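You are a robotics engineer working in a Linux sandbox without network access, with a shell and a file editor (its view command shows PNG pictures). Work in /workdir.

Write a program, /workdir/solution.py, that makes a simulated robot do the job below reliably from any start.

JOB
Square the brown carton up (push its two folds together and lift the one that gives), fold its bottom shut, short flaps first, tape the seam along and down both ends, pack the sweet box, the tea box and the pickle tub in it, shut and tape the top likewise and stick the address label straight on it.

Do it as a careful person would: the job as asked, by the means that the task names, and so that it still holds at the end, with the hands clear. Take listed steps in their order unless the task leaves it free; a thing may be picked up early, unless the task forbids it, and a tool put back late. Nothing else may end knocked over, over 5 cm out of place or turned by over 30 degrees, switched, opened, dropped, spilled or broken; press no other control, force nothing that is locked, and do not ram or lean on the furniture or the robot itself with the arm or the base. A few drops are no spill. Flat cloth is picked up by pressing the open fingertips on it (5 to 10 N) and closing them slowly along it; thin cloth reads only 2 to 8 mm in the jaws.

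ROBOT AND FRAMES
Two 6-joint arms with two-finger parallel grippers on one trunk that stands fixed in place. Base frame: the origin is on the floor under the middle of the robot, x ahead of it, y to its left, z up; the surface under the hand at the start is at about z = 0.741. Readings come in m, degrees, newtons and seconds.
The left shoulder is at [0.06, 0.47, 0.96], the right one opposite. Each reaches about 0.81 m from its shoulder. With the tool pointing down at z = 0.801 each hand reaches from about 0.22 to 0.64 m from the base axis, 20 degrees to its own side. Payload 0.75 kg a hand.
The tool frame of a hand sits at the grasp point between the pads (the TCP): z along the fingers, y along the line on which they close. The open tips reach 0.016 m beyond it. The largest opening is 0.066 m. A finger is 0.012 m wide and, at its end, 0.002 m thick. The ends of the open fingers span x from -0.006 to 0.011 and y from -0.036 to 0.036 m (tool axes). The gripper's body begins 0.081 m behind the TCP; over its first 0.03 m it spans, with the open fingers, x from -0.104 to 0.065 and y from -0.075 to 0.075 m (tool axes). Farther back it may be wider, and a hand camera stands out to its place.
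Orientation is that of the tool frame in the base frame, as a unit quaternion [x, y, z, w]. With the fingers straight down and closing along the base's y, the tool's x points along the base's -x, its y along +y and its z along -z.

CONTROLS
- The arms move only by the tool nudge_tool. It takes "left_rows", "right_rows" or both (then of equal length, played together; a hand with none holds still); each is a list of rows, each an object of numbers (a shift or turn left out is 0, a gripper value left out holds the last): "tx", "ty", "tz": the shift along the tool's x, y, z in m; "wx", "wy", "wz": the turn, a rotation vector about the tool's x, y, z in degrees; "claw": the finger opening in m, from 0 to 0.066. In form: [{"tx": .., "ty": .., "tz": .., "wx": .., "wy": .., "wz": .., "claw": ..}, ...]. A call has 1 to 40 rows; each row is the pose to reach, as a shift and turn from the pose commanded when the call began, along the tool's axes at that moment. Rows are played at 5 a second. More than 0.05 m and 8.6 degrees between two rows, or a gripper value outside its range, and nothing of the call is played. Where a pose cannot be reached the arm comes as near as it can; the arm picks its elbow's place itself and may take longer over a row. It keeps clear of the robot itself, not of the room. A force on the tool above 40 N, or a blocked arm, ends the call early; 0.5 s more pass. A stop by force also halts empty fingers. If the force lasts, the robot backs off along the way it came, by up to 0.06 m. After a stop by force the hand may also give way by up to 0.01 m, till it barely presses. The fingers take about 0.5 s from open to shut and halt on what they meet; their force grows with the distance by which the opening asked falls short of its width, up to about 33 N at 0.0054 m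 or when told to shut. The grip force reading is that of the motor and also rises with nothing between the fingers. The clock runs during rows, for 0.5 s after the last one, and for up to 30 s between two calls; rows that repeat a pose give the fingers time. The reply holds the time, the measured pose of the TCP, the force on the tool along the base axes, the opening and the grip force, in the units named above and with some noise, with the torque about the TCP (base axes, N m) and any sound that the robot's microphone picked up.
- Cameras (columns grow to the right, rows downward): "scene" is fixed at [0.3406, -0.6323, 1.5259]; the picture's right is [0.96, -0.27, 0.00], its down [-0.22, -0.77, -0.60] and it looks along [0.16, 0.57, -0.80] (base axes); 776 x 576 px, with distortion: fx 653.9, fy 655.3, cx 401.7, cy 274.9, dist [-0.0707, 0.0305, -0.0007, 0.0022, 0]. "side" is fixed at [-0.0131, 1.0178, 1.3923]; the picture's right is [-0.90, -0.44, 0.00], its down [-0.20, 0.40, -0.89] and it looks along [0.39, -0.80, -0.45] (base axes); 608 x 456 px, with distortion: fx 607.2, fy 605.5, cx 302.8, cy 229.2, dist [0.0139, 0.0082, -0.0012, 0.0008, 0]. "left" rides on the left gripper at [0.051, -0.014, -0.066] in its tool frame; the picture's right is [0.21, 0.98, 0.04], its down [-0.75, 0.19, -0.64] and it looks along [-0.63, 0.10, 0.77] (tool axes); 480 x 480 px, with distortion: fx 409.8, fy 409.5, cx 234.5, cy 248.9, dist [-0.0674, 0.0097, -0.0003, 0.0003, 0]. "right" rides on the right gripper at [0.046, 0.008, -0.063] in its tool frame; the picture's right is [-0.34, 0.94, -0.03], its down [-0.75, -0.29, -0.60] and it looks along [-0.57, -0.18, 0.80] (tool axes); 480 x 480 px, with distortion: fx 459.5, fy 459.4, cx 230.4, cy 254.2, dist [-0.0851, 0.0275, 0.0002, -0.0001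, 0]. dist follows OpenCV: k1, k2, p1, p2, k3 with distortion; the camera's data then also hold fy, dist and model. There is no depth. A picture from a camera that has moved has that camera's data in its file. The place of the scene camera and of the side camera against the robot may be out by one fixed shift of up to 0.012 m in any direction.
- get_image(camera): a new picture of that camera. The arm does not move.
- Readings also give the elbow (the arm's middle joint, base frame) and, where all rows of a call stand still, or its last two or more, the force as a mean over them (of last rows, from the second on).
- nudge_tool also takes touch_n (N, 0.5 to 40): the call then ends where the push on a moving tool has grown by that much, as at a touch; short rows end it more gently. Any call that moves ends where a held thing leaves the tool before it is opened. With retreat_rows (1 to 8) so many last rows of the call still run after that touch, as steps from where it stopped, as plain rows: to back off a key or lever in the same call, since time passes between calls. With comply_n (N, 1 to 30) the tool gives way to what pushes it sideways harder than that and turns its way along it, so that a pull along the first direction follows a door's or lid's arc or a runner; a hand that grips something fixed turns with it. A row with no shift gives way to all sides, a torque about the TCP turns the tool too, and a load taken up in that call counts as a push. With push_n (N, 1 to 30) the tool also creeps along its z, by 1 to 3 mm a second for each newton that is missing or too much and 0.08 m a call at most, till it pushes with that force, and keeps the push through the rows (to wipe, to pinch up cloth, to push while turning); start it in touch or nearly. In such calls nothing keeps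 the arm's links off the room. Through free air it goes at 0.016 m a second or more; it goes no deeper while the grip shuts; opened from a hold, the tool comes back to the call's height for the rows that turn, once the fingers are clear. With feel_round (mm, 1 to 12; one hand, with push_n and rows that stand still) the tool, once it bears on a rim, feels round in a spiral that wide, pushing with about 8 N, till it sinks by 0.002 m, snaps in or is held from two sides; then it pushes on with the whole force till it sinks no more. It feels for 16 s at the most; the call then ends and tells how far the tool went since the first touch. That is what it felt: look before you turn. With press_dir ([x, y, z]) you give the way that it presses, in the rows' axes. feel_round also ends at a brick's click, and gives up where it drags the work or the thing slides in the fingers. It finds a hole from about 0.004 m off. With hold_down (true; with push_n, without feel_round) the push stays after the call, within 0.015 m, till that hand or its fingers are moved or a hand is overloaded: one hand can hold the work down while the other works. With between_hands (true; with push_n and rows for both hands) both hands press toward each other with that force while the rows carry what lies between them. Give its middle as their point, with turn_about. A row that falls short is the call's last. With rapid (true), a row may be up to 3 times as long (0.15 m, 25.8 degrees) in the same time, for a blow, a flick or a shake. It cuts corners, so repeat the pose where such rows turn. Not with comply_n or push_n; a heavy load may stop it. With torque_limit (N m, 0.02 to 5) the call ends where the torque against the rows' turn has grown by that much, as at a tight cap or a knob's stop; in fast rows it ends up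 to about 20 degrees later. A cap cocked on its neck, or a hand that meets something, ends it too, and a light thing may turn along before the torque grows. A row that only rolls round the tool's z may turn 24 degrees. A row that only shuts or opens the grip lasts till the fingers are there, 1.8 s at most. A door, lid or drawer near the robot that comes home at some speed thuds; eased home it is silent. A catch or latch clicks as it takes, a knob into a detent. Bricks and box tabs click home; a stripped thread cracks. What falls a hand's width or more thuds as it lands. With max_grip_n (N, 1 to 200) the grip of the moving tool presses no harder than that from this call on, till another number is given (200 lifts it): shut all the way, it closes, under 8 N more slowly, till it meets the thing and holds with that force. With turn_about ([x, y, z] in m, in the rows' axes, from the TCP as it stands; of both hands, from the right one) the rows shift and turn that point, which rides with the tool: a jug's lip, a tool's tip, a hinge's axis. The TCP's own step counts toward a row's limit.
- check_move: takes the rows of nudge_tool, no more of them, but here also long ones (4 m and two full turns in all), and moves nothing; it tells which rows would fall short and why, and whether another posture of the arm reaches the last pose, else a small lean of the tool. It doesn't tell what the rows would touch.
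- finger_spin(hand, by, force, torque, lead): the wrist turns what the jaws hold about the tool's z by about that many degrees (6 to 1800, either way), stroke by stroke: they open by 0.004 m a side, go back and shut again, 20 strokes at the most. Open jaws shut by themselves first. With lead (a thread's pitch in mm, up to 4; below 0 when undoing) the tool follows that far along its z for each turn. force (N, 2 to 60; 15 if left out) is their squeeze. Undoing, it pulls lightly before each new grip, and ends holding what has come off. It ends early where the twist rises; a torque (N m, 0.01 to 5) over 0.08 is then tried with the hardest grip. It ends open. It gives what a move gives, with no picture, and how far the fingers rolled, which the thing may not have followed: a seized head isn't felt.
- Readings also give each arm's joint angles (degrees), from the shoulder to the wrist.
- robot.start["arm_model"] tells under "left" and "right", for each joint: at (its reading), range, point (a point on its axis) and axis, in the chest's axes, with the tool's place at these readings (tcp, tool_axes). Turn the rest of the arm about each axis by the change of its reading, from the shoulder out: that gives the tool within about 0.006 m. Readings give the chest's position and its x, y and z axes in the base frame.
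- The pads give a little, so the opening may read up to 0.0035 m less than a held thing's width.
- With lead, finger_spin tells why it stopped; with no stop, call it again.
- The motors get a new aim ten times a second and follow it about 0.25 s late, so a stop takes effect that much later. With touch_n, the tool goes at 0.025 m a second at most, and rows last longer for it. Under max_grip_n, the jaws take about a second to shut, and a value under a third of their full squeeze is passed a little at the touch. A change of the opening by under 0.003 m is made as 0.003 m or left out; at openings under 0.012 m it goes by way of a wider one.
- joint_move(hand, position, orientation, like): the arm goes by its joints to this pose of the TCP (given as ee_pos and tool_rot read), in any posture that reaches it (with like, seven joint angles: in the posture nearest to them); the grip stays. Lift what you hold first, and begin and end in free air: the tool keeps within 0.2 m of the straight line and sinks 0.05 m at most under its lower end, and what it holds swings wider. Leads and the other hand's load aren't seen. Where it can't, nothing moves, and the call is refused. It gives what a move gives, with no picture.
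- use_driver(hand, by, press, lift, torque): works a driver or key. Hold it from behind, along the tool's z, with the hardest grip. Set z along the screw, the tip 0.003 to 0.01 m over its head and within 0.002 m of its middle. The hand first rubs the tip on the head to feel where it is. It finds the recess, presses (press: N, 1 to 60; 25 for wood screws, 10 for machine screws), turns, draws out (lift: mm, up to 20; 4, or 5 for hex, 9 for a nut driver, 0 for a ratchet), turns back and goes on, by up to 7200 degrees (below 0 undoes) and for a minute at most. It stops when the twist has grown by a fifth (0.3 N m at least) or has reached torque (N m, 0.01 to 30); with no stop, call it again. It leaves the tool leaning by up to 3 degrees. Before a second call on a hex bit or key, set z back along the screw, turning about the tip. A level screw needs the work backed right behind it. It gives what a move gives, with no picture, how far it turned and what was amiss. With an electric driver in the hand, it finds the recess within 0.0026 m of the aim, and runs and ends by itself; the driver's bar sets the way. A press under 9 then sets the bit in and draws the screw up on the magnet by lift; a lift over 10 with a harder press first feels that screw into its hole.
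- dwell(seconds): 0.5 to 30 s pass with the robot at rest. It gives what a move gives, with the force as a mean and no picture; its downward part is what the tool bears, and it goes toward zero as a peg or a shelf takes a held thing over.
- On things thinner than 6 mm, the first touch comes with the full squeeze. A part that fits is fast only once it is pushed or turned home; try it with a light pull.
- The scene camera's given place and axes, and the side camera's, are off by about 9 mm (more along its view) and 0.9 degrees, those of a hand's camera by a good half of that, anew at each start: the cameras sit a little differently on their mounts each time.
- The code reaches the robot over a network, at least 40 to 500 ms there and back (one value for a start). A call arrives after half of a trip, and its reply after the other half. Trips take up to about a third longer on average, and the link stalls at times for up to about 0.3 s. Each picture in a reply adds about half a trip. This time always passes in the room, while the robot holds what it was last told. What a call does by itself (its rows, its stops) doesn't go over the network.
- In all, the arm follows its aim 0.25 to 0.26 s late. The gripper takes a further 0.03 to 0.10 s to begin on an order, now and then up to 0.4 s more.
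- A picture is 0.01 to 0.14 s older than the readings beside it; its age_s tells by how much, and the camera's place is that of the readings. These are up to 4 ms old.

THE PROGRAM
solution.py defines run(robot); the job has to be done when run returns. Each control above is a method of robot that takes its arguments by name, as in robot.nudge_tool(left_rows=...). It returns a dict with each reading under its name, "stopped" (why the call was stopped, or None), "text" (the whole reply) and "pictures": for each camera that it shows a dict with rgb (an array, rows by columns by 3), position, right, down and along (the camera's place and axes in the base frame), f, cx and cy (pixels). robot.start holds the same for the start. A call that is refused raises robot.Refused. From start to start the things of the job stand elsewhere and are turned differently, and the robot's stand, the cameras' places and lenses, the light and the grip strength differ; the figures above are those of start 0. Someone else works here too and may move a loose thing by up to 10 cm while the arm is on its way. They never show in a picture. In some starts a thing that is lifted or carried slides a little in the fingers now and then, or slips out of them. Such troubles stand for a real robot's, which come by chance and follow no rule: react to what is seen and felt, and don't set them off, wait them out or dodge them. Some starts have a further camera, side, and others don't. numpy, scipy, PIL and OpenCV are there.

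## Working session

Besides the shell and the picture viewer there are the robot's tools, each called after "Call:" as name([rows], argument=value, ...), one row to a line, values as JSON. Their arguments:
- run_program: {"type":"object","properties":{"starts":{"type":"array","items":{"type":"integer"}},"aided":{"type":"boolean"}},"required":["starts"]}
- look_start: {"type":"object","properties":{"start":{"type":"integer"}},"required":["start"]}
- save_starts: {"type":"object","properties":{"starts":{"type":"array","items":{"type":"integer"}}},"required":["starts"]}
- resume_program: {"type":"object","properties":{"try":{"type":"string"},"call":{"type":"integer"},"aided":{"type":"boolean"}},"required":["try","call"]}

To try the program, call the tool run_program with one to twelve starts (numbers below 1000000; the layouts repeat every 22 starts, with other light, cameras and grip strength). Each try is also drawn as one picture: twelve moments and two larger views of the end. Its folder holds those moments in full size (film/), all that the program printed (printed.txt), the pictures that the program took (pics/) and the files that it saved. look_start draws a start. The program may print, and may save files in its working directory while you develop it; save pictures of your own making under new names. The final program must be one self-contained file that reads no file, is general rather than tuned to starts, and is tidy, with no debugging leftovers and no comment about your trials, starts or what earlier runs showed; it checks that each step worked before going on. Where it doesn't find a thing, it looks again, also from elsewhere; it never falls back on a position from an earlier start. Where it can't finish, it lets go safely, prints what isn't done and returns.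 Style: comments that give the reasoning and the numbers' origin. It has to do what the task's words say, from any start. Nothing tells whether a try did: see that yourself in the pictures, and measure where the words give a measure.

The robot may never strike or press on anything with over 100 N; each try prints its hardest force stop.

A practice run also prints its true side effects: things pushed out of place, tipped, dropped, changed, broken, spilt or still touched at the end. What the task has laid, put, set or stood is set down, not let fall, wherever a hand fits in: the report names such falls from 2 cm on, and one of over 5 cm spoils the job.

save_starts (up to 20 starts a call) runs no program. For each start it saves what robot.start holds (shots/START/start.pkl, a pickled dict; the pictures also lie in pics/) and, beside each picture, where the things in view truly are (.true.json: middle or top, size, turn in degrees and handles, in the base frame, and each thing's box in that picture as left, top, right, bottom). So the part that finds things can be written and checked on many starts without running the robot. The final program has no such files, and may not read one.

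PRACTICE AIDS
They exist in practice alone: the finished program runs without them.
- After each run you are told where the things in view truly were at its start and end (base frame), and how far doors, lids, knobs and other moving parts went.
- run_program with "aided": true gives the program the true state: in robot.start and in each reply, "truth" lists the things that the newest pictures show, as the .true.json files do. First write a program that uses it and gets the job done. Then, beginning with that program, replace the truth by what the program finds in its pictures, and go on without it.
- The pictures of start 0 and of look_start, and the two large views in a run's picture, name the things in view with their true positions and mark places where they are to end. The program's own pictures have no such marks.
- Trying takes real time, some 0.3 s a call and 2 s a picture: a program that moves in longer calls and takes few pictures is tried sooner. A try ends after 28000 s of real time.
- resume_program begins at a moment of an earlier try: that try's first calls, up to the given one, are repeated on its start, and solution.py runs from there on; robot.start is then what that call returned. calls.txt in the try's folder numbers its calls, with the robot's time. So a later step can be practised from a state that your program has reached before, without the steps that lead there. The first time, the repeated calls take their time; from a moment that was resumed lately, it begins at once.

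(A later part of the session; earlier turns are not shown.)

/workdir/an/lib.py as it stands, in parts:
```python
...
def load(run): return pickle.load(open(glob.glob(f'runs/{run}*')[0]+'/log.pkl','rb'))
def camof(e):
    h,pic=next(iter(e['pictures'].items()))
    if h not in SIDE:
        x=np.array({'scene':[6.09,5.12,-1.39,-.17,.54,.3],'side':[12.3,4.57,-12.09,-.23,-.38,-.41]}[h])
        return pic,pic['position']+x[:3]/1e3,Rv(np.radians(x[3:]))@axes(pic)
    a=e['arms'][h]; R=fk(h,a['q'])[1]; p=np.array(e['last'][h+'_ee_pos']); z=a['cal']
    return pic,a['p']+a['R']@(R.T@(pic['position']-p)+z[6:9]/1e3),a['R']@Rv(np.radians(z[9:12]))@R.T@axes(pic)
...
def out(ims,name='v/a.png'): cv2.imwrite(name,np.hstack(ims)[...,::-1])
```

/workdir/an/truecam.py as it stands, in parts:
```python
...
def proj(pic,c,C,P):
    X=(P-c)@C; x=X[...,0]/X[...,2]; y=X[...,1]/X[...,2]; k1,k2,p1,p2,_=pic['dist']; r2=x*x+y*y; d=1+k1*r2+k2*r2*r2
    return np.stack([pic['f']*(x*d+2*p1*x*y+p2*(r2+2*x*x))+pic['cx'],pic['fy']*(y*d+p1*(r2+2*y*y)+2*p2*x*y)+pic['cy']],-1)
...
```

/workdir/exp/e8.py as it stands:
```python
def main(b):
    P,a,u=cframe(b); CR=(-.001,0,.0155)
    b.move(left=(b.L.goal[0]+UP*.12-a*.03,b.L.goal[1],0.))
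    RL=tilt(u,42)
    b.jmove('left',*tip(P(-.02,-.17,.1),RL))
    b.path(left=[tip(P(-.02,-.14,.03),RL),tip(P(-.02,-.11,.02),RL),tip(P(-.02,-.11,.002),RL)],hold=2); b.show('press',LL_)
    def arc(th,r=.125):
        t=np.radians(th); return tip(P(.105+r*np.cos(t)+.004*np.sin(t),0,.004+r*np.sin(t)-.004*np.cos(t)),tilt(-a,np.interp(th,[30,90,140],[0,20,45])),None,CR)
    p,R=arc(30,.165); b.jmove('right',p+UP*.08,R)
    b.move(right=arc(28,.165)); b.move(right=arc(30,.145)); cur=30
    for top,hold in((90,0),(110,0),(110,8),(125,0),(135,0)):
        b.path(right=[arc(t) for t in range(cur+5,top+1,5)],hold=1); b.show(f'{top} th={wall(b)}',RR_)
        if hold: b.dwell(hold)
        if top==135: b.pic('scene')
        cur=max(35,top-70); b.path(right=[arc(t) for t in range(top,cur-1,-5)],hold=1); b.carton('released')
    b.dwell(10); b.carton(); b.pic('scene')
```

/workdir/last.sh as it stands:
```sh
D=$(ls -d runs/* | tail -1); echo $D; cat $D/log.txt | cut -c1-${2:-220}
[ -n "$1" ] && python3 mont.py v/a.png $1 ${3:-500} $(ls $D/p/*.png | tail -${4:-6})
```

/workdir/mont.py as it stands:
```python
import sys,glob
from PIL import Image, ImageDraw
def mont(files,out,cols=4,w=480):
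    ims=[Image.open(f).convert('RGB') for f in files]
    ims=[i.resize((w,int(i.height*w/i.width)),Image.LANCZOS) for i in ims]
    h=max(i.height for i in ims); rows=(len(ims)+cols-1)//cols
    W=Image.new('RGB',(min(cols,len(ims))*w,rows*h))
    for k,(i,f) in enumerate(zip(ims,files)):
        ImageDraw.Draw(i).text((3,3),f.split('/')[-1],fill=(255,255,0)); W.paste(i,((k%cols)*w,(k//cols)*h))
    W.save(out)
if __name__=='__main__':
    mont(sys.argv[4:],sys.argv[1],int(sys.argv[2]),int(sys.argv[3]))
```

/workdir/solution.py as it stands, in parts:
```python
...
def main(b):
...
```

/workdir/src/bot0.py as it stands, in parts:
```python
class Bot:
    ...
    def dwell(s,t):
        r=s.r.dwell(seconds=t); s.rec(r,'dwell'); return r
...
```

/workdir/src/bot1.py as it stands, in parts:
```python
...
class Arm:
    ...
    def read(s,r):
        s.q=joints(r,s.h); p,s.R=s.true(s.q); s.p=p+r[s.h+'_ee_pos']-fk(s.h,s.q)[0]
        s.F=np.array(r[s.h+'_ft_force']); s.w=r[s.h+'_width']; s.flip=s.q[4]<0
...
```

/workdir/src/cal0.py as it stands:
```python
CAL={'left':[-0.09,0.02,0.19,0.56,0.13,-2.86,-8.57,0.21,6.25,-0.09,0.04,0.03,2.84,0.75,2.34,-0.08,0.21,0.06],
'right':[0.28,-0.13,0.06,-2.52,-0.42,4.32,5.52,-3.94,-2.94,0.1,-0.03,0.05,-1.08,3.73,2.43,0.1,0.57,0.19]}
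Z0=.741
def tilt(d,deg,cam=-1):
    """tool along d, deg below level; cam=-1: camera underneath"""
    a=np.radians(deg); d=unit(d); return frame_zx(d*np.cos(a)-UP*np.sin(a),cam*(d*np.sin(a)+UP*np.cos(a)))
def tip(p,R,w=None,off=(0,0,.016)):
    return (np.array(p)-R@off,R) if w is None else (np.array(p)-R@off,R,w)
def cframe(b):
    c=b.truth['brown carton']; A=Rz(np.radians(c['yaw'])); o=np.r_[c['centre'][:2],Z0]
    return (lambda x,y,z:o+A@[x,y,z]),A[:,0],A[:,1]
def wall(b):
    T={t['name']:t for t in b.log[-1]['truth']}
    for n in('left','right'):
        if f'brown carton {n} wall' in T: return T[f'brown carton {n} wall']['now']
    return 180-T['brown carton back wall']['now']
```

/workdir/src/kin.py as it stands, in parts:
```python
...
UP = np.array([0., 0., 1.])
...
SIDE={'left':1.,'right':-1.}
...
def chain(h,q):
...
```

View /workdir/runs/010_start0/film.png

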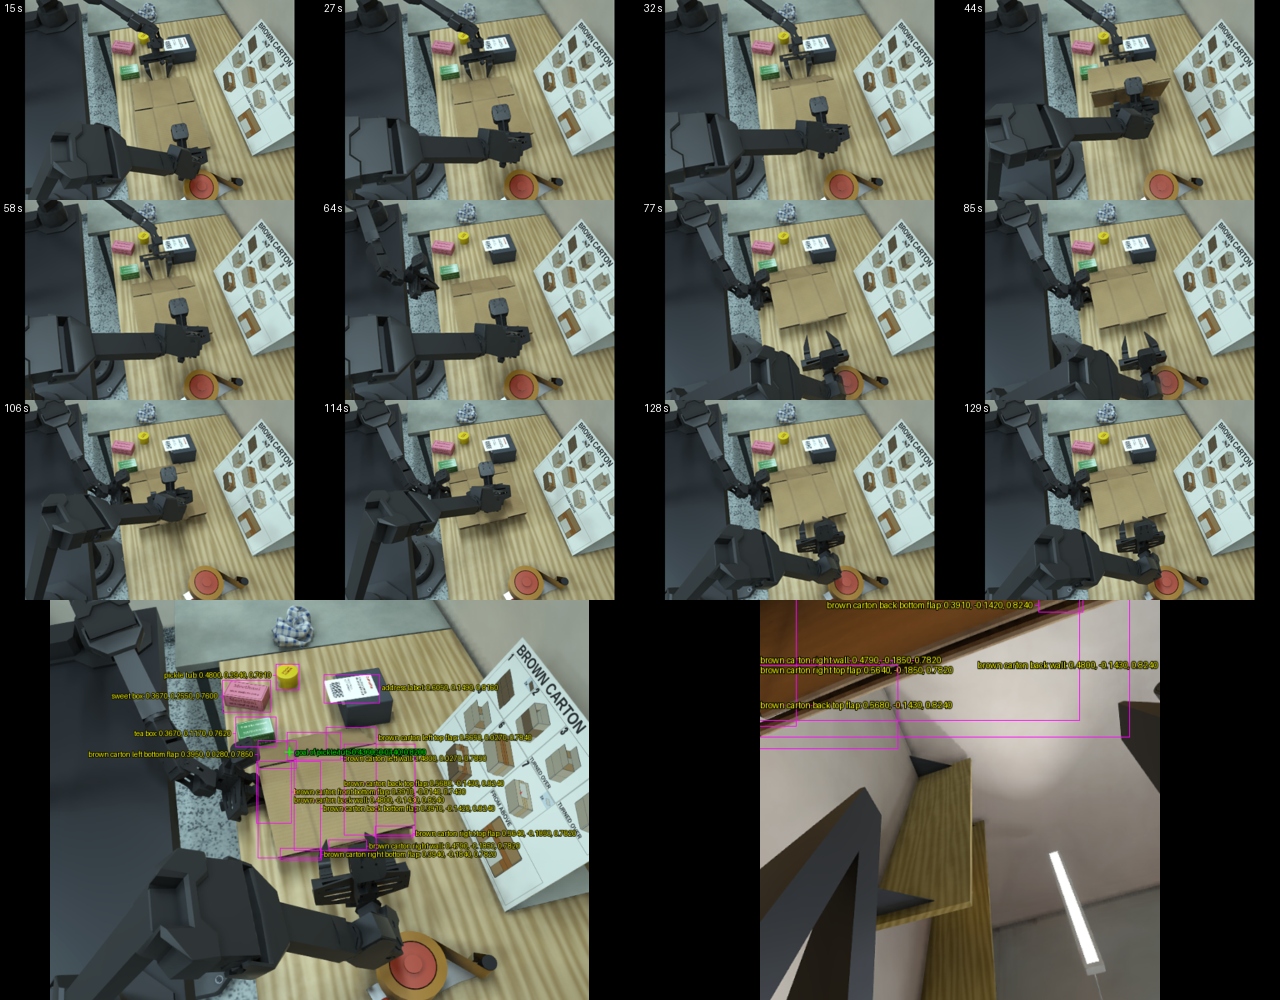

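```bash
cd /workdir && grep joint_move -B1 runs/010_start0/calls.txt | tr '\n' ' '; cat > an/t2.py <<'E'
exec(open('an/lib.py').read())
L=load('007')
es=[e for e in L if e['kind']=='pic']
ims=[]
for e in (es[0],es[1]):
    pic,c,C=camof(e); im=(255*(pic['rgb']/255.)**.55).astype(np.uint8).copy()
    def line(a,b,col):
        uv=proj(pic,c,C,np.linspace(a,b,30)); uv=uv[(abs(uv-300)<700).all(1)]
        cv2.polylines(im,[uv.round().astype(np.int32)],False,col,1)
    for x,z,col in((.1,.83,(255,0,0)),(.14,.83,(0,255,0)),(.18,.83,(0,255,255))): line([x,-.55,z],[x,.55,z],col)
    for h in SIDE:
        pts=chain(h,e['arms'][h]['q'])[2]; line(pts[1],pts[2],(255,255,0)); line(pts[2],pts[3],(255,255,0)); line(pts[1],pts[1]-UP*.13,(255,255,0))
    ims.append(cv2.copyMakeBorder(im,0,576-im.shape[0],0,0,0))
out(ims)
E
python3 an/t2.py
```

```text
1 2.9 s joint_move 2 4.8 s joint_move -- 39 61.0 s nudge_tool 40 63.7 s joint_move 41 66.0 s nudge_tool 42 67.7 s joint_move 
```

View /workdir/v/a.png

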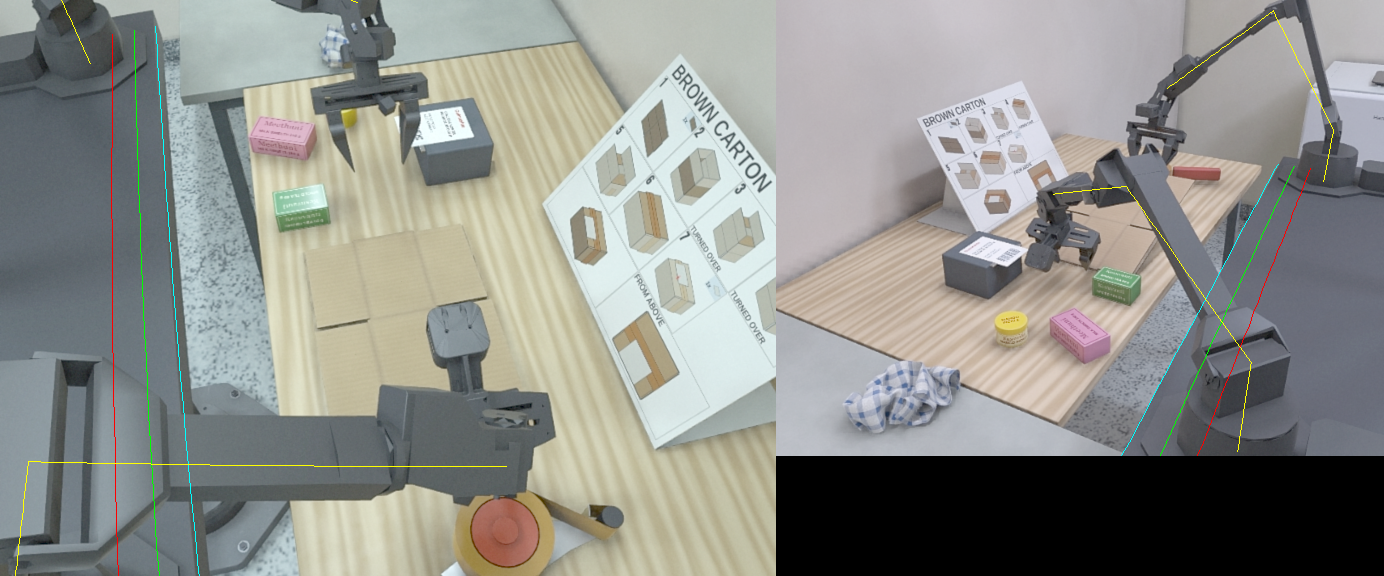

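```bash
cd /workdir; mkdir -p old && mv src/base0.py src/bot0.py old/ && cat > src/a_geom.py <<'E'
import itertools
from functools import lru_cache

import cv2
import numpy as np
from scipy.optimize import least_squares
from scipy.spatial.transform import Rotation

# ======================================================================== geometry

EX, EY, UP = np.eye(3)


class Failed(Exception):
    """A step cannot be done, or its check shows that it did not work."""


def unit(v):
    v = np.asarray(v, float)
    return v / np.linalg.norm(v)


def norm(v):
    return float(np.linalg.norm(v))


def sind(deg):
    return np.sin(np.radians(deg))


def cosd(deg):
    return np.cos(np.radians(deg))


def wrap(deg, period=360.):
    return (deg + period / 2) % period - period / 2


def heading(deg):
    return np.array([cosd(deg), sind(deg), 0.])


def azimuth(v):
    return float(np.degrees(np.arctan2(v[1], v[0])))


def level(v):
    return np.array([v[0], v[1], 0.])


def from_vec(w):
    return cv2.Rodrigues(np.array(w, float))[0]


def to_vec(R):
    return Rotation.from_matrix(R).as_rotvec()


def rot(axis, deg):
    return from_vec(unit(axis) * np.radians(deg))


def axes_zx(z, x):
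    """Axes with the given z, and x as near to the given one as it can be."""
    z = unit(z)
    x = unit(x - z * (z @ x))
    return np.column_stack([x, np.cross(z, x), z])


def pointing(toward, dip, roll=0.):
    """Tool axes: fingers along the level direction `toward`, `dip` degrees below level.

    At roll 0 the hand's camera is on top (or ahead, for a dip of 90); at 180 underneath.
    """
    d = unit(level(toward))
    return axes_zx(d * cosd(dip) - UP * sind(dip), d * sind(dip) + UP * cosd(dip)) @ rot(UP, roll)


class Pose:
    """A place and axes. `a @ b` chains poses, `a @ points` maps points."""

    def __init__(self, p=(0., 0., 0.), R=np.eye(3)):
        self.p, self.R = np.array(p, float), np.array(R, float)

    def __matmul__(self, other):
        if isinstance(other, Pose):
            return Pose(self.p + self.R @ other.p, self.R @ other.R)
        return np.asarray(other, float) @ self.R.T + self.p

    def inv(self):
        return Pose(-self.p @ self.R, self.R.T)

    def shifted(self, v):
        return Pose(self.p + v, self.R)

    def back(self, distance):
        """Drawn back along its own z."""
        return self.shifted(-distance * self.R[:, 2])

    def turned(self, axis, deg, about):
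        R = rot(axis, deg)
        return Pose(about + R @ (self.p - about), R @ self.R)

    def toward(self, other, share):
        return Pose(self.p + share * (other.p - self.p), self.R @ from_vec(share * to_vec(self.R.T @ other.R)))

    def angle_to(self, other):
        return float(np.degrees(np.arccos(np.clip((np.sum(self.R * other.R) - 1) / 2, -1, 1))))


def placed(p, yaw):
    return Pose(p, rot(UP, yaw))


def between(poses, step, turn):
    """The poses, filled in so that no two neighbours differ by more than step (m) and turn (degrees)."""
    out = [poses[0]]
    for a, b in zip(poses, poses[1:]):
        n = int(np.ceil(max(norm(b.p - a.p) / step, a.angle_to(b) / turn, 1.) - 1e-6))
        out += [a.toward(b, k / n) for k in range(1, n)] + [b]
    return out


class Box:
    """A block, given by its extents along the axes of a pose."""

    def __init__(self, pose, x, y, z):
        low, high = np.sort([x, y, z], axis=1).T
        self.pose, self.half = Pose(pose @ ((low + high) / 2), pose.R), (high - low) / 2

    def moved(self, pose):
        return Box(pose @ self.pose, *zip(-self.half, self.half))

    def skin(self, step=.016):
        """Points that cover the faces."""
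        ticks = [np.linspace(-h, h, int(np.ceil(2 * h / step)) + 1) for h in self.half]
        grid = np.stack(np.meshgrid(*ticks), -1).reshape(-1, 3)
        return self.pose @ grid[(np.abs(grid) > self.half - 1e-9).any(1)]


class Solids:
    """Several boxes, stacked for quick distances."""

    def __init__(self, boxes):
        self.R = np.concatenate([b.pose.R.T for b in boxes]).astype(np.float32)
        self.offset = np.concatenate([b.pose.p @ b.pose.R for b in boxes]).astype(np.float32)[:, None]
        self.half = np.concatenate([b.half for b in boxes]).astype(np.float32)[:, None]

    def distance(self, points):
        """Signed distance of each point from the nearest box."""
        d = (np.abs(self.R @ points.T.astype(np.float32) - self.offset) - self.half).reshape(-1, 3, len(points))
        return (np.sqrt((np.maximum(d, 0) ** 2).sum(1)) + np.minimum(d.max(1), 0)).min(0)


# ======================================================================== the robot's build

# Link lengths and joint ranges are those of robot.start["arm_model"]. The three wrist axes meet in
# one point, so the joint angles for a pose follow in closed form.
SIDE = {'left': 1., 'right': -1.}
UPPER_ARM, FOREARM, HAND = np.hypot(.3, .06), .3, .2
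CRANK = np.arctan2(.06, .3)
JOINT_LOW = np.radians([-175, -104, 2, -175, -105, -175])
JOINT_HIGH = np.radians([175, 70, 178, 175, 126, 175])
OPEN = .066
TIP = np.array([.0045, 0., .0155])          # middle of the fingers' ends, in tool axes

# The gripper's body in tool axes, measured in pictures: rail, camera, its bracket, the housing on
# the other side, its bracket, motor, wrist.
BODY = [Box(Pose(), *extents) for extents in (
    ((-.022, .017), (-.076, .076), (-.100, -.076)),
    ((.040, .067), (-.036, .036), (-.096, -.064)),
    ((.015, .050), (-.020, .020), (-.108, -.085)),
    ((-.118, -.060), (-.024, .024), (-.138, -.092)),
    ((-.062, -.020), (-.015, .015), (-.138, -.110)),
    ((-.040, .020), (-.036, .036), (-.138, -.100)),
    ((-.030, .030), (-.040, .040), (-.225, -.138)))]
TRUNK = [Box(Pose(), (-.4, .18), (-.6, .6), (0., .835))] + [
    Box(Pose((.06, y, 0.)), (-.06, .06), (-.06, .06), (.83, .98)) for y in (-.47, .47)]


def shoulder(hand):
    return np.array([.06, .47 * SIDE[hand], .96])


def turn_y(a):
    c, s = np.cos(a), np.sin(a)
    return np.array([[c, 0, s], [0, 1, 0], [-s, 0, c]])


def turn_z(a):
    c, s = np.cos(a), np.sin(a)
    return np.array([[c, -s, 0], [s, c, 0], [0, 0, 1]])


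def chain(hand, q):
    """The tool's pose, and a point on each joint's axis with that axis."""
    s, base = -SIDE[hand], shoulder(hand)
    waist = turn_z(s * q[0])
    elbow = base + waist @ turn_y(q[1]) @ [.06, 0, .3]
    fore = waist @ turn_y(q[1] + q[2])
    wrist = elbow + FOREARM * fore[:, 2]
    rolled = fore @ turn_z(s * q[3])
    R = rolled @ turn_y(q[4]) @ turn_z(s * q[5])
    return (Pose(wrist + HAND * R[:, 2], R), np.array([base, base, elbow, wrist, wrist, wrist]),
            np.array([s * UP, waist[:, 1], waist[:, 1], s * fore[:, 2], rolled[:, 1], s * R[:, 2]]))


def inverse(hand, pose, flip):
    """Joint angles for a pose, elbow up, with the wrist bent one way or (flip) the other."""
    s, w = -SIDE[hand], pose.p - HAND * pose.R[:, 2] - shoulder(hand)
    d = norm(w)
    if not .1 < d < UPPER_ARM + FOREARM - 1e-3:
        return None
    waist, slant = np.arctan2(w[1], w[0]), np.arctan2(np.hypot(w[0], w[1]), w[2])
    q1 = slant - np.arccos((UPPER_ARM ** 2 + d * d - FOREARM ** 2) / (2 * UPPER_ARM * d)) - CRANK
    q2 = slant + np.arccos((FOREARM ** 2 + d * d - UPPER_ARM ** 2) / (2 * FOREARM * d)) - q1
    M = (turn_z(waist) @ turn_y(q1 + q2)).T @ pose.R
    k = -1. if flip else 1.
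    return np.array([s * waist, q1, q2, s * np.arctan2(k * M[1, 2], k * M[0, 2]),
                     k * np.arccos(np.clip(M[2, 2], -1, 1)), s * np.arctan2(k * M[2, 1], -k * M[2, 0])])


def with_tip(point, R, tip=TIP):
    """The tool's pose that puts a point of the fingers at `point`."""
    return Pose(point - R @ tip, R)


@lru_cache(maxsize=None)
def finger_points(opening):
    """Points on both fingers, which widen from the tip; each row is z, x range, inner and outer face."""
    shape = np.array([[.0155, -.001, .010, 0, .002], [-.040, -.023, .021, .002, .026], [-.076, -.023, .021, .004, .026]])
    points = []
    for z in (.0155, .008, 0, -.01, -.02, -.03, -.04, -.055, -.07):
        x0, x1, y0, y1 = (np.interp(-z, -shape[:, 0], shape[:, k]) for k in range(1, 5))
        points += [(x, s * (opening / 2 + y), z) for x in (x0, (x0 + x1) / 2, x1) for y in (y0, y1) for s in (-1, 1)]
    return np.array(points)


BODY_POINTS = np.concatenate([box.skin(.022) for box in BODY])
LINK_RADIUS = .036


def link_points(joints):
    """Points along the forearm and the outer half of the upper arm."""
    t = np.linspace(0, 1, 11)[:, None]
    return np.concatenate([joints[2] + t * (joints[3] - joints[2]), joints[2] + t[1:6] * (joints[1] - joints[2])])


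def arm_boxes(hand, q, opening):
    tool, joints, axes = chain(hand, q)
    w = opening / 2
    boxes = [b.moved(tool) for b in BODY]
    boxes += [Box(tool, (-.012, .016), (-w - .013, w + .013), (-.012, .016)),
              Box(tool, (-.023, .021), (-w - .026, w + .026), (-.076, -.012))]
    for a, b in ((joints[1], joints[2]), (joints[2], joints[3])):
        boxes.append(Box(Pose(a, axes_zx(b - a, axes[1])), (-.04, .04), (-.035, .035), (0, norm(b - a) + .02)))
    return boxes


def gravity_torques(hand, q):
    """What the joints bear (N m), with the links as three point masses."""
    tool, joints, axes = chain(hand, q)
    torques = np.zeros(6)
    for mass, centre, n in ((.8, joints[1] + .7 * (joints[2] - joints[1]), 2),
                            (.7, joints[2] + .6 * (joints[3] - joints[2]), 3), (.8, tool @ [-.012, 0, -.115], 6)):
        torques[:n] += (np.cross(centre - joints[:n], -9.81 * mass * UP) * axes[:n]).sum(1)
    return torques
E
cat > src/b_arm.py <<'E'


# ======================================================================== moving

SAG = np.radians([0, .16, .13, 1., .15, 0])       # how far the soft joints yield, per N m
ROW_KEYS = ('tx', 'ty', 'tz', 'wx', 'wy', 'wz')


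class Arm:
    """One arm's state. Poses are true ones: the readings, corrected by `errors`."""

    def __init__(self, hand):
        self.hand = hand
        # Joint offsets (6, rad), shift and tilt of the arm's foot (3 + 3), and of its camera (3 + 3).
        self.errors = np.zeros(18)
        self.drag = np.zeros(6)         # -1..1: which way each joint's friction last held it back
        self.trim = np.zeros(3)         # added to the aim where the hand came to rest beside it
        self.load = []                  # boxes of what it carries, in tool axes

    def foot(self):
        base = shoulder(self.hand)
        return Pose(base + self.errors[6:9], from_vec(self.errors[9:12])) @ Pose(-base)

    def pose_at(self, q):
        return self.foot() @ chain(self.hand, q + self.errors[:6])[0]

    def solve(self, pose, flip):
        q = inverse(self.hand, self.foot().inv() @ pose, flip)
        return None if q is None else q - self.errors[:6]

    def read(self, reply):
        self.q = np.radians(np.delete(reply[self.hand + '_joint angles'], 2))
        self.reading = Pose(reply[self.hand + '_ee_pos'], chain(self.hand, self.q)[0].R)
        self.force = np.array(reply.get(self.hand + '_mean force', reply[self.hand + '_ft_force']))
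        self.width = reply[self.hand + '_width']

    @property
    def pose(self):
        # The position is read more finely than the joint angles are.
        return self.pose_at(self.q).shifted(self.reading.p - chain(self.hand, self.q)[0].p)

    def order_for(self, q, ease=1.):
        """The pose to order so that the joints, which sag and stick, come to rest at q."""
        self.drag = ease * np.clip(self.drag + np.degrees(q - self.aim_q) / .4, -1, 1)
        self.aim_q = q
        torque = gravity_torques(self.hand, q)
        friction = np.radians([.2, .12 + .064 * abs(torque[1]), .36, .16, .14, .24])
        return chain(self.hand, q - SAG * torque + self.drag * friction)[0]

    def take_stock(self):
        """After a stop the robot orders the pose that it measures, and sags from there."""
        self.aim, self.aim_q, self.drag, self.trim = self.pose, self.q, np.zeros(6), np.zeros(3)
        self.order = self.order_for(self.q)

    def follow(self, poses, flip):
        """Joint angles along the poses in one posture, or None where it does not reach them smoothly."""
        path = []
        for pose in poses:
            q = self.solve(pose, flip)
            # A straight wrist or elbow is avoided: there a small step needs a large turn of the joints.
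            if q is None or (q < JOINT_LOW + .05).any() or (q > JOINT_HIGH - .05).any() or abs(q[4]) < .12 or q[2] < .5:
                return None
            if path and np.abs(q - path[-1]).max() > .9:
                return None
            path.append(q)
        return np.array(path)

    def clearance(self, q, opening, solids, finger_solids=None, load=None):
        """The least gap between the arm and the solids. The fingers may be given solids of their own."""
        tool, joints, _ = chain(self.hand, q + self.errors[:6])
        tool = self.foot() @ tool
        links = link_points(joints)
        gaps = solids.distance(np.concatenate([links, tool @ BODY_POINTS]))
        gaps[:len(links)] -= LINK_RADIUS
        near = finger_points(round(opening, 3))
        if load is not None:
            near = np.concatenate([near, load])
        return float(min(gaps.min(), (finger_solids or solids).distance(tool @ near).min()))

    def load_points(self):
        return np.concatenate([b.skin(.025) for b in self.load]) if self.load else None

    def boxes(self, q=None, opening=None):
        q = self.q if q is None else q
        own = arm_boxes(self.hand, q + self.errors[:6], self.width if opening is None else opening)
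        return [b.moved(self.foot()) for b in own] + [b.moved(self.pose_at(q)) for b in self.load]


class Body:
    """Both arms: straight moves by rows, and moves by the joints round what is in the way."""

    def __init__(self, robot):
        self.robot = robot
        self.left, self.right = self.arms = Arm('left'), Arm('right')
        self.things = {}                # name: boxes of all that the arms have to keep clear of
        self.chance = np.random.default_rng(0)
        self.note(robot.start)
        for arm in self.arms:
            arm.take_stock()

    def note(self, reply):
        self.reply = reply
        for arm in self.arms:
            arm.read(reply)
            if reply.get('stopped'):
                arm.take_stock()
        return not reply.get('stopped')

    def other(self, arm):
        return self.right if arm is self.left else self.left

    def solids(self, arm=None, without=(), extra=()):
        """What stands in the room; for an arm, the other arm as well."""
        boxes = TRUNK + [b for name, bs in self.things.items() if name not in without for b in bs] + list(extra)
        return Solids(boxes + (self.other(arm).boxes() if arm else []))

    def play(self, rows, claws, ease=1., **options):
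        """Play one pose a row for each arm in `rows`. False if the robot stopped early."""
        count = len(next(iter(rows.values())))
        for first in range(0, count, 40):
            call = {}
            for arm, poses in rows.items():
                start, out = arm.order.inv(), []
                for pose in poses[first:first + 40]:
                    q = arm.solve(pose.shifted(arm.trim), arm.aim_q[4] + arm.errors[4] < 0)
                    if q is None:
                        arm.order = start.inv()
                        raise Failed(f'the {arm.hand} arm does not reach')
                    arm.aim, arm.order = pose, arm.order_for(q, ease)
                    step = start @ arm.order
                    out.append(dict(zip(ROW_KEYS, [*step.p.tolist(), *np.degrees(to_vec(step.R)).tolist()])))
                if claws.get(arm) is not None:
                    out[0]['claw'] = float(claws[arm])
                call[arm.hand + '_rows'] = out
            if not self.note(self.robot.nudge_tool(**call, **options)):
                return False
        return True

    def move(self, arm, poses, step=.025, turn=7., rest=1, claw=None, **options):
        """Go straight through the poses. `rest` rows at the end let the lagging arm arrive."""
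        poses = between([arm.aim] + (poses if isinstance(poses, list) else [poses]), step, turn)[1:]
        return self.play({arm: poses + poses[-1:] * rest}, {arm: claw}, **options)

    def move_both(self, ways, step=.025, turn=7., rest=1, **options):
        """As move, for both arms in step; `ways` gives each as many poses."""
        rows = {arm: [arm.aim] for arm in ways}
        for goals in zip(*ways.values()):
            pairs = [(rows[arm][-1], goal) for arm, goal in zip(ways, goals)]
            n = max(len(between(pair, step, turn)) - 1 for pair in pairs)
            for arm, (a, b) in zip(ways, pairs):
                rows[arm] += [a.toward(b, k / n) for k in range(1, n + 1)]
        return self.play({arm: r[1:] + r[-1:] * rest for arm, r in rows.items()}, {}, **options)

    def grip(self, arm, opening, **options):
        self.move(arm, arm.aim, rest=3, claw=opening, **options)
        return arm.width

    def settle(self, *arms):
        """Take out most of what the hands, in free air, still lie off their aims."""
        for arm in arms:
            arm.trim = np.clip(arm.trim + .75 * (arm.aim.p - arm.pose.p), -.012, .012)
        self.move_both({arm: [arm.aim] for arm in arms})

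    def wait(self, seconds):
        self.note(self.robot.dwell(seconds=seconds))

    def route(self, arm, goal, margin):
        """Joint angles to pass on the way to `goal`: none, or the shortest free one of many random detours."""
        solids, load, start = self.solids(arm), arm.load_points(), arm.q
        lever = np.array([.6, .6, .45, .2, .25, .14]) + (.1 if arm.load else 0)    # metres swept per radian

        def gap(q):
            return arm.clearance(q, arm.width, solids, load=load)

        ends = [(q, gap(q) - .002) for q in (start, goal)]

        def free(a, b):
            n = int(norm((b - a) * lever) / .02) + 2
            for k in sorted(range(1, n + 1), key=lambda k: -(k & -k)):      # coarse steps first
                q = a + (b - a) * k / n
                # The ends may lie nearer to things than the margin; it grows with the way from them.
                if gap(q) < min(margin, *(g + .12 * norm((q - end) * lever) for end, g in ends)):
                    return False
            return True

        def detour(q):
            return np.clip(q + self.chance.normal([0, -.3, -.1, 0, 0, 0], [.3, .25, .3, .4, .4, .4]) * self.chance.uniform(.2, 1.5),
                           JOINT_LOW + .1, JOINT_HIGH - .1)

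        if free(start, goal):
            return []
        for count in (40, 200, 600):
            ways = [[detour(start + (goal - start) * self.chance.random())] for _ in range(count)]
            ways += [[detour(start), detour(goal)] for _ in range(count)]
            ways = [w for w in ways if all(q[2] > .5 and abs(q[4]) > .1 and chain(arm.hand, q)[1][3, 0] > .1 for q in w)]
            for way in sorted(ways, key=lambda w: np.linalg.norm(np.diff([start, *w, goal], axis=0) * lever, axis=1).sum()):
                if all(free(a, b) for a, b in zip([start, *way], [*way, goal])):
                    return way
        raise Failed(f'no free way for the {arm.hand} arm')

    def go(self, arm, goal, margin=.03):
        """Move by the joints, through free air, to the joint angles `goal`."""
        arm.trim = np.zeros(3)
        for q in self.route(arm, goal, margin) + [goal]:
            self.swing(arm, q)

    def swing(self, arm, q, depth=0):
        start = arm.aim_q = arm.q
        order = arm.order_for(q)
        try:
            reply = self.robot.joint_move(hand=arm.hand, position=order.p.tolist(), like=np.insert(np.degrees(q), 2, 0).tolist(),
                                          orientation=Rotation.from_matrix(order.R).as_quat().tolist())
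        except self.robot.Refused as refusal:
            # joint_move refuses ways that bulge or sink much; their halves do so less.
            if depth == 3:
                raise Failed(f'the {arm.hand} arm cannot go on: {refusal}')
            self.swing(arm, (start + q) / 2, depth + 1)
            self.swing(arm, q, depth + 1)
            return
        arm.aim, arm.order = arm.pose_at(q), order
        if not self.note(reply):
            raise Failed(f'the {arm.hand} arm was stopped on its way')

    def park(self, arm):
        """Fold the arm up over its own side of the trunk, out of the other's way."""
        self.go(arm, np.radians([5, -35, 105, 0, 85, 0]))

    def choose(self, arm, options, opening, solids, finger_solids=None, load=None, enough=.02, least=.003):
        """The best of several (cost, poses, ...) that the arm can follow; it is given back with its joint angles.

        Costs count in metres of clearance, and more clearance than `enough` earns nothing.
        """
        best, best_score = None, -np.inf
        for option in sorted(options, key=lambda o: o[0]):
            if enough - option[0] <= best_score:
                break
            poses = between(option[1], .04, 12.)
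            for flip in (False, True):
                path = arm.follow(poses, flip)
                if path is None:
                    continue
                cost = option[0] + .0005 * np.abs(path[0] - arm.q).max() + .02 * max(0., .45 - np.abs(path[:, 4]).min())
                gap = enough
                for q in path[::-1]:
                    gap = min(gap, arm.clearance(q, opening, solids, finger_solids, load))
                    if gap < least or gap - cost <= best_score:
                        break
                else:
                    best, best_score = (path, *option[1:]), gap - cost
        if best is None:
            raise Failed(f'the {arm.hand} arm finds no room for its move')
        return best
E
cat > src/dbg.py <<'E'


# ---- development only
import pickle, os, time, copy
LOG=open('log.txt','w')
def say(*a): print(*a,file=LOG); LOG.flush()
def I(v): return str(np.round(v).astype(int).tolist()).replace(' ','')
CAL0={'left':[-0.09,0.02,0.19,0.56,0.13,-2.86,-8.57,0.21,6.25,-0.09,0.04,0.03,2.84,0.75,2.34,-0.08,0.21,0.06],
'right':[0.28,-0.13,0.06,-2.52,-0.42,4.32,5.52,-3.94,-2.94,0.1,-0.03,0.05,-1.08,3.73,2.43,0.1,0.57,0.19]}
def cal0(h):
    z=np.array(CAL0[h]); return np.r_[np.radians(z[:6]),z[12:15]/1e3-[0,0,.001],np.radians(z[15:18]),z[6:9]/1e3,np.radians(z[9:12])]
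class Spy:
    def __init__(s,robot,n=0,truth=None):
        s.r=robot; s.start=robot.start; s.Refused=robot.Refused; s.n=n; s.log=[]; s.T=dict(truth or {}); s.now={}; s.body=None; s.eat(robot.start,'start',{})
    def eat(s,r,kind,kw):
        s.now={t['name']:t for t in r.get('truth') or []}; s.T.update(s.now)
        if kind=='get_image':
            os.makedirs('p',exist_ok=True)
            for c,p in r['pictures'].items(): cv2.imwrite(f'p/{s.n:03d}_{c}.png',p['rgb'][...,::-1])
        elif kind!='start':
            extra=[l for l in r['text'].split('\n') if not l.startswith(('time:','left_','right_','chest')) and not any(k in l for k in('allow a turn','stops so far'))]
            if extra: say('TEXT',s.n,extra)
        s.log.append(dict(n=s.n,kind=kind,kw=kw,reply=r,errors=[a.errors.copy() for a in s.body.arms] if s.body else None))
    def __getattr__(s,name):
        if name.startswith('__'): raise AttributeError(name)
        def call(**kw):
            try: r=getattr(s.r,name)(**kw)
            except s.Refused as e:
                say('REFUSED',name,str(e)[:200]); raise
            s.n+=1; s.eat(r,name,kw); return r
        return call
    def carton(s,tag=''):
        c=s.T['brown carton']; g=lambda n:(lambda v:'?' if v is None else round(v))(s.now.get('brown carton '+n,{}).get('now'))
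        say(f"{tag} #{s.n} C{I(np.array(c['centre'])*1e3)} yaw {c.get('yaw')} tilt {c.get('tilt')} wall {s.wall()} botLRFB {[g(n+' bottom flap') for n in('left','right','front','back')]} top {[g(n+' top flap') for n in('left','right','front','back')]}".replace("'","").replace(', ',','))
    def wall(s):
        for n,f in(('left',1),('right',1),('back',-1)):
            if f'brown carton {n} wall' in s.now: return round(90+f*(s.now[f'brown carton {n} wall']['now']-90),1)
def show(tag,*arms):
    for a in arms: say(f"{tag} #{SPY.n} {a.hand[0]} e={I((a.pose.p-a.aim.p)*1e3)} er={I(np.degrees(to_vec(a.pose.R@a.aim.R.T)))} F={I(a.force)} w={a.width}")
def checkpoint(job,name):
    b=getattr(job,'body',job); r=b.robot; b.robot=None
    pickle.dump((SPY.n,SPY.T,job),open(f'ck_{name}.pkl','wb')); b.robot=r; say(f'== CK {name} #{SPY.n} t={b.reply["time"]}')
def begin(robot,make):
    global SPY
    import sys,types
    m=sys.modules.get(Pose.__module__) or sys.modules.setdefault(Pose.__module__,types.ModuleType(Pose.__module__))
    for k,v in list(globals().items()):
        if isinstance(v,type) and v.__module__==Pose.__module__: setattr(m,k,v)
    if robot.start.get('time')==0:
        SPY=Spy(robot); job=make(SPY)
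    else:
        n,T,job=pickle.load(open('/workdir/resume.pkl','rb')); SPY=Spy(robot,n,T); getattr(job,'body',job).robot=SPY
    SPY.body=getattr(job,'body',job)
    return job
def tbox(t,grow=0):
    h=np.array(t['size'])/2+grow; return [Box(placed(t['centre'],t['yaw']),*zip(-h,h))]
def world0(b):
    for a in b.arms: a.errors=cal0(a.hand); a.take_stock()
    b.things={n:tbox(SPY.T[n]) for n in('sweet box','tea box','pickle tub')}
    b.things['table']=[Box(Pose(),(.15,1.2),(-1,1),(.6,.741))]
    b.things['feeder']=[Box(placed((.62,.147,.741),-93),(-.06,.06),(-.075,.07),(0,.076))]
    b.things['leaflet']=[Box(placed((.83,-.214,.741),-93),(-.21,.21),(-.1,.1),(0,.265))]
    b.things['gun']=[x.moved(placed((.468,-.494,.770),21)) for x in GUN_BOXES]
GUN_BOXES=[Box(Pose(),(-.153,-.02),(-.027,-.007),(-.017,.017)),Box(Pose(),(-.018,.09),(-.044,.064),(-.029,.029)),Box(Pose(),(.09,.153),(-.062,.02),(-.029,.029))]
def run(robot):
    t0=time.time(); job=begin(robot,MAKE)
    try: main(job)
    except Exception:
        import traceback; say(traceback.format_exc()[-900:])
    finally:
        pickle.dump(SPY.log,open('log.pkl','wb')); say('real',round(time.time()-t0))
MAKE=Body
E
cat > mk.sh <<'E'
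cat src/[a-z]_*.py src/dbg.py exp/$1.py > solution.py
[ -n "$2" ] && cp runs/$2*/ck_$3.pkl resume.pkl && grep "CK $3 " runs/$2*/log.txt
python3 -m py_compile solution.py
E
```

```text
(no output)
```

```bash
cd /workdir && cat > src/c_things.py <<'E'


# ======================================================================== the things

# The carton is a stock size: inside length and width, board, flap length, gap beside a flap.
LENGTH, WIDTH, BOARD, FLAP, SLOT = .21, .15, .004, .075, .0035
FRONT, RIGHT, BACK, LEFT = range(4)
BOTTOM, TOP = -1, 1
SPAN = (LENGTH, WIDTH, LENGTH, WIDTH)
CREASE = (.0505, .0465, .0505, .0465)       # from mid-height; the short flaps fold under the long ones
LID = CREASE[FRONT] + BOARD / 2             # outside of the shut top or bottom


class Carton:
    """The carton's shape. Its pose is in the middle of the front wall's inside, the wall that
    lies on the table at first: x to the right, y to the carton's top, z into the carton."""

    def __init__(self, pose, corner=2.):
        self.pose, self.corner = pose, corner           # corner: 2 degrees when flat, 90 when square
        self.flaps = {(k, end): 0. for k in range(4) for end in (BOTTOM, TOP)}

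    def edge(self, k):
        """The middle of the crease at which wall k begins."""
        side = WIDTH * np.array([cosd(self.corner), 0, sind(self.corner)])
        return self.pose @ (EX * LENGTH * (.5 if k % 4 in (1, 2) else -.5) + side * (k % 4 > 1))

    @property
    def middle(self):
        return (self.edge(0) + self.edge(2)) / 2

    def wall(self, k):
        """x along the wall, y to the top, z inward."""
        a, b, y = self.edge(k), self.edge(k + 1), self.pose.R[:, 1]
        x = unit(b - a)
        z = np.cross(x, y)
        return Pose((a + b) / 2 - z * BOARD / 2, np.column_stack([x, y, z]))

    def flap(self, k, end, angle=None):
        """x along the crease, y from there along the flap, z to its inner side."""
        angle = self.flaps[k, end] if angle is None else angle
        return self.wall(k) @ Pose((0, end * CREASE[k], 0), np.diag([end, end, 1.]) @ rot(EX, angle))

    def wall_box(self, k):
        return Box(self.wall(k), (-SPAN[k] / 2, SPAN[k] / 2), (-CREASE[k], CREASE[k]), (-BOARD / 2, BOARD / 2))

    def flap_box(self, k, end, angle=None):
        return Box(self.flap(k, end, angle), (SLOT - SPAN[k] / 2, SPAN[k] / 2 - SLOT), (0, FLAP), (-BOARD / 2, BOARD / 2))

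    def boxes(self, without=()):
        return ([self.wall_box(k) for k in range(4) if k not in without]
                + [self.flap_box(*key) for key in self.flaps if key not in without])
E
cat >> src/dbg.py <<'E'
def true_carton(b,look=True):
    if look: b.robot.get_image(camera='scene')
    T={n[13:]:t for n,t in SPY.now.items() if n.startswith('brown carton')}; N=('front','right','back','left')
    c=Carton(Pose(),SPY.wall()); A=[];B=[]
    for k,n in enumerate(N):
        t=T.get(n+' wall' if k else '')
        if t: A.append(c.wall(k).p); B.append(t['centre'])
        for e,en in((-1,'bottom'),(1,'top')):
            t=T.get(f'{n} {en} flap'); c.flaps[k,e]=SPY.T.get(f'brown carton {n} {en} flap',{'now':0})['now']
            if t: A.append(c.flap_box(k,e).pose.p); B.append(t['centre'])
    A,B=np.array(A),np.array(B); R=Rotation.align_vectors(B-B.mean(0),A-A.mean(0))[0].as_matrix()
    c.pose=Pose(B.mean(0)-R@A.mean(0),R); err=abs(c.pose@A-B).max()
    if err>.002: say('model err',err)
    b.things['carton']=c.boxes(); b.c=c
    return c
E
cat > exp/e9.py <<'E'
def main(b):
    world0(b); L,R=b.arms; Z=.741
    c=true_carton(b,False); a,u=c.pose.R[:,0],c.pose.R[:,1]
    corner=lambda roll:np.array([.010 if roll==0 else -.001,0,.0155])
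    opts=[]
    for dip in(68,62,74):
        for roll in(0,180):
            p=with_tip(c.edge(0)-a*.004+UP*.001,pointing(a,dip,roll),corner(roll)); opts.append((abs(dip-68)*.0005,[p.shifted(UP*.04),p]))
    ql,pl=b.choose(L,opts,OPEN,b.solids(),b.solids(without=('table','carton')))
    opts=[]
    def arc(r,el,dip,roll): return with_tip(c.edge(0)-a*.004+a*r*cosd(el)+UP*(.004+r*sind(el)),pointing(-a,dip,roll),corner(roll))
    for dip in(58,64,70,76):
        for roll in(0,180):
            p=arc(.372,0,dip,roll); opts.append((abs(dip-64)*.0005,[p.shifted(UP*.04),p,arc(.35,0,dip,roll),arc(.345,8,dip,roll),arc(.345,15,dip,roll)],dip,roll))
    qr,pr,dip,roll=b.choose(R,opts,OPEN,b.solids(),b.solids(without=('table','carton'))); say(dip,roll)
    b.go(R,qr[0]); b.go(L,ql[0]); show('go',L,R)
    b.move_both({L:[pl[1].shifted(UP*.008)],R:[pr[1].shifted(UP*.004)]}); b.settle(L,R); show('set',L,R)
    b.move_both({L:[pl[1].shifted(-UP*.006)],R:[pr[1]]}); show('down',L,R)
    b.move(R,pr[2:],step=.006); show('up',L,R); SPY.carton()
    for f in(15,20,25):
        p0=R.pose.p
        b.move(R,R.aim,rest=7,push_n=f,press_dir=(unit(L.pose.p-R.pose.p)@R.order.R).tolist()); show(f,L,R); SPY.carton()
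        if SPY.wall()>10: break
    b.move(R,R.aim.shifted(a*.05),step=.01); b.move(R,R.aim.shifted(a*.02+UP*.05),rest=3); R.take_stock(); SPY.carton('released')
    b.move(L,L.aim.shifted(UP*.06-a*.01)); c=true_carton(b); b.park(L)
    checkpoint(b,'popped')
E
sh mk.sh e9
```

```text
(no output)
```

Call:
run_program(starts=[0], aided=true)

```text
start 0: the program ran to its end; ended at 29 s after 14 calls; force stops 0; side effects: none; picture: runs/011_start0/film.png
truly, at the start (base frame, m): brown carton middle [0.477, -0.1, 0.743], turned -93.0 degrees; sweet box middle [0.367, 0.255, 0.76], turned -28.0 degrees; brown carton inside top [0.432, -0.098, 0.82], turned -93.0 degrees; tea box middle [0.37, 0.083, 0.762], turned 177.0 degrees; pickle tub middle [0.48, 0.294, 0.761], turned -135.0 degrees; address label middle [0.605, 0.148, 0.816], turned -93.0 degrees; brown carton left bottom flap middle [0.394, -0.066, 0.75], turned to 0.0 degrees (shut 90.0, open 0.0); brown carton front bottom flap middle [0.388, -0.096, 0.743], turned to 0.0 degrees (shut 90.0, open 0.0); brown carton back bottom flap middle [0.38, -0.245, 0.752], turned to 0.0 degrees (shut 90.0, open 0.0); brown carton left wall middle [0.478, -0.07, 0.75], turned to 2.0 degrees (shut 90.0, open 0.0); brown carton right bottom flap middle [0.383, -0.276, 0.746], turned to -0.0 degrees (shut 90.0, open 0.0); brown carton back wall middle [0.469, -0.25, 0.752], turned to 178.0 degrees (shut 90.0, open 0.0); brown carton right wall middle [0.467, -0.28, 0.746], turned to 2.0 degrees (shut 90.0, open 0.0); brown carton left top flap middle [0.563, -0.075, 0.75], turned to 0.0 degrees (shut 90.0, open 0.0); brown carton front top flap middle [0.566, -0.105, 0.743], turned to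 0.0 degrees (shut 90.0, open 0.0); brown carton back top flap middle [0.558, -0.255, 0.752], turned to 0.0 degrees (shut 90.0, open 0.0)
truly, at the end (base frame, m): brown carton middle [0.478, -0.098, 0.743], turned -94.0 degrees; sweet box middle [0.367, 0.255, 0.76], turned -28.0 degrees; brown carton inside top [0.433, -0.096, 0.82], turned -94.0 degrees; tea box middle [0.37, 0.083, 0.762], turned 177.0 degrees; pickle tub middle [0.48, 0.294, 0.761], turned -135.0 degrees; address label middle [0.605, 0.148, 0.816], turned -93.0 degrees; brown carton back wall middle [0.469, -0.248, 0.752], turned to 178.0 degrees (shut 90.0, open 0.0); brown carton right wall middle [0.467, -0.278, 0.746], turned to 2.0 degrees (shut 90.0, open 0.0); brown carton back top flap middle [0.557, -0.254, 0.752], turned to 0.0 degrees (shut 90.0, open 0.0); brown carton back bottom flap middle [0.38, -0.242, 0.752], turned to 0.0 degrees (shut 90.0, open 0.0); brown carton right top flap middle [0.551, -0.283, 0.746], turned to -0.0 degrees (shut 90.0, open 0.0); brown carton right bottom flap middle [0.382, -0.273, 0.746], turned to -0.0 degrees (shut 90.0, open 0.0); brown carton front top flap middle [0.567, -0.104, 0.743], turned to -0.0 degrees (shut 90.0, open 0.0); brown carton front bottom flap middle [0.389, -0.093, 0.743], turned to -0.0 degrees (shut 90.0, open 0.0); brown carton left wall middle [0.48, -0.068, 0.75], turned to 2.0 degrees (shut 90.0, open 0.0); red tape gun middle [0.468, -0.494, 0.77], turned 21.0 degrees
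truly, parts that move: brown carton left bottom flap turns from 90 (shut) to 0 (open) degrees: 0 at the start, 0 to 0 on the way, 0 at the end; brown carton front bottom flap turns from 90 (shut) to 0 (open) degrees: 0 at the start, 0 to 0 on the way, -0 at the end; brown carton back bottom flap turns from 90 (shut) to 0 (open) degrees: 0 at the start, 0 to 0 on the way, 0 at the end; brown carton left wall turns from 90 (shut) to 0 (open) degrees: 2 at the start, 2 to 2 on the way, 2 at the end; brown carton right bottom flap turns from 90 (shut) to 0 (open) degrees: -0 at the start, -0 to -0 on the way, -0 at the end; brown carton back wall turns from 90 (shut) to 0 (open) degrees: 178 at the start, 178 to 178 on the way, 178 at the end; brown carton right wall turns from 90 (shut) to 0 (open) degrees: 2 at the start, 2 to 2 on the way, 2 at the end; brown carton left top flap turns from 90 (shut) to 0 (open) degrees: 0 at the start, 0 to 0 on the way, 0 at the end
```

```bash
cd /workdir && sh last.sh
```

```text
runs/011_start0
76 180
go #2 l e=[0,0,1] er=[0,0,0] F=[-8,8,1] w=0.066
go #2 r e=[-1,1,1] er=[0,0,0] F=[1,0,2] w=0.066
set #4 l e=[0,-1,0] er=[0,0,0] F=[1,-1,2] w=0.066
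set #4 r e=[0,1,-1] er=[0,0,0] F=[0,1,1] w=0.066
down #5 l e=[-1,0,5] er=[0,0,0] F=[-8,9,10] w=0.066
down #5 r e=[-1,0,0] er=[0,0,0] F=[-2,1,3] w=0.066
up #6 l e=[-1,0,5] er=[0,0,0] F=[-8,8,8] w=0.066
up #6 r e=[-1,-2,0] er=[0,0,0] F=[1,-1,-4] w=0.066
 #6 C[478,-98,743] yaw -94.0 tilt 0 wall 2.0 botLRFB [0,0,0,?] top [0,0,0,0]
15 #7 l e=[-1,0,5] er=[0,0,0] F=[-8,7,9] w=0.066
15 #7 r e=[4,44,-4] er=[0,-1,0] F=[-4,-2,0] w=0.066
 #7 C[478,-98,743] yaw -94.0 tilt 0 wall 2.0 botLRFB [0,0,0,0] top [0,0,?,0]
20 #8 l e=[-1,0,5] er=[0,0,0] F=[-8,7,9] w=0.066
20 #8 r e=[7,90,-17] er=[0,-1,0] F=[-5,-2,1] w=0.066
 #8 C[478,-98,743] yaw -94.0 tilt 0 wall 2.0 botLRFB [0,0,0,0] top [0,0,?,0]
25 #9 l e=[-1,0,5] er=[0,0,0] F=[-8,7,9] w=0.066
25 #9 r e=[10,135,-31] er=[0,-1,0] F=[-5,-3,1] w=0.066
 #9 C[478,-98,743] yaw -94.0 tilt 0 wall 2.0 botLRFB [0,0,0,0] top [0,0,?,0]
released #11 C[478,-98,743] yaw -94.0 tilt 0 wall 2.0 botLRFB [0,?,0,0] top [0,0,0,0]
== CK popped #14 t=28.6
real 31
```

```bash
cd /workdir && python3 - <<'E'
s=open('exp/e9.py').read()
s=s.replace("""    for dip in(58,64,70,76):
        for roll in(0,180):
""","""    for dip,roll in((55,180),(60,180),(62,0),(68,0),(73,0)):
""")
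i=s.index("    b.move(R,pr[2:]"); j=s.index("    b.move(R,R.aim.shifted(a*.05)")
s=s[:i]+"""    def rel(): 
        c=SPY.T['brown carton']; return I((R.pose@corner(roll)-c['centre'])@np.column_stack([a,u,UP])*1e3)
    b.move(R,pr[1].shifted(-a*.012),step=.006); show('touch '+rel(),R); SPY.carton()
    for dz in(0,.01,.02,.03,.04,.02):
        b.move(R,R.aim.shifted(UP*dz),step=.005,rest=4,push_n=16,press_dir=(unit(L.pose.p-R.pose.p)@R.order.R).tolist()); show(f'{dz} '+rel(),L,R); SPY.carton()
        if SPY.wall()<3 and (R.pose.p-R.aim.p)@a<-.03: break
"""+s[j:]
open('exp/e9.py','w').write(s)
E
sh mk.sh e9
```

```text
(no output)
```

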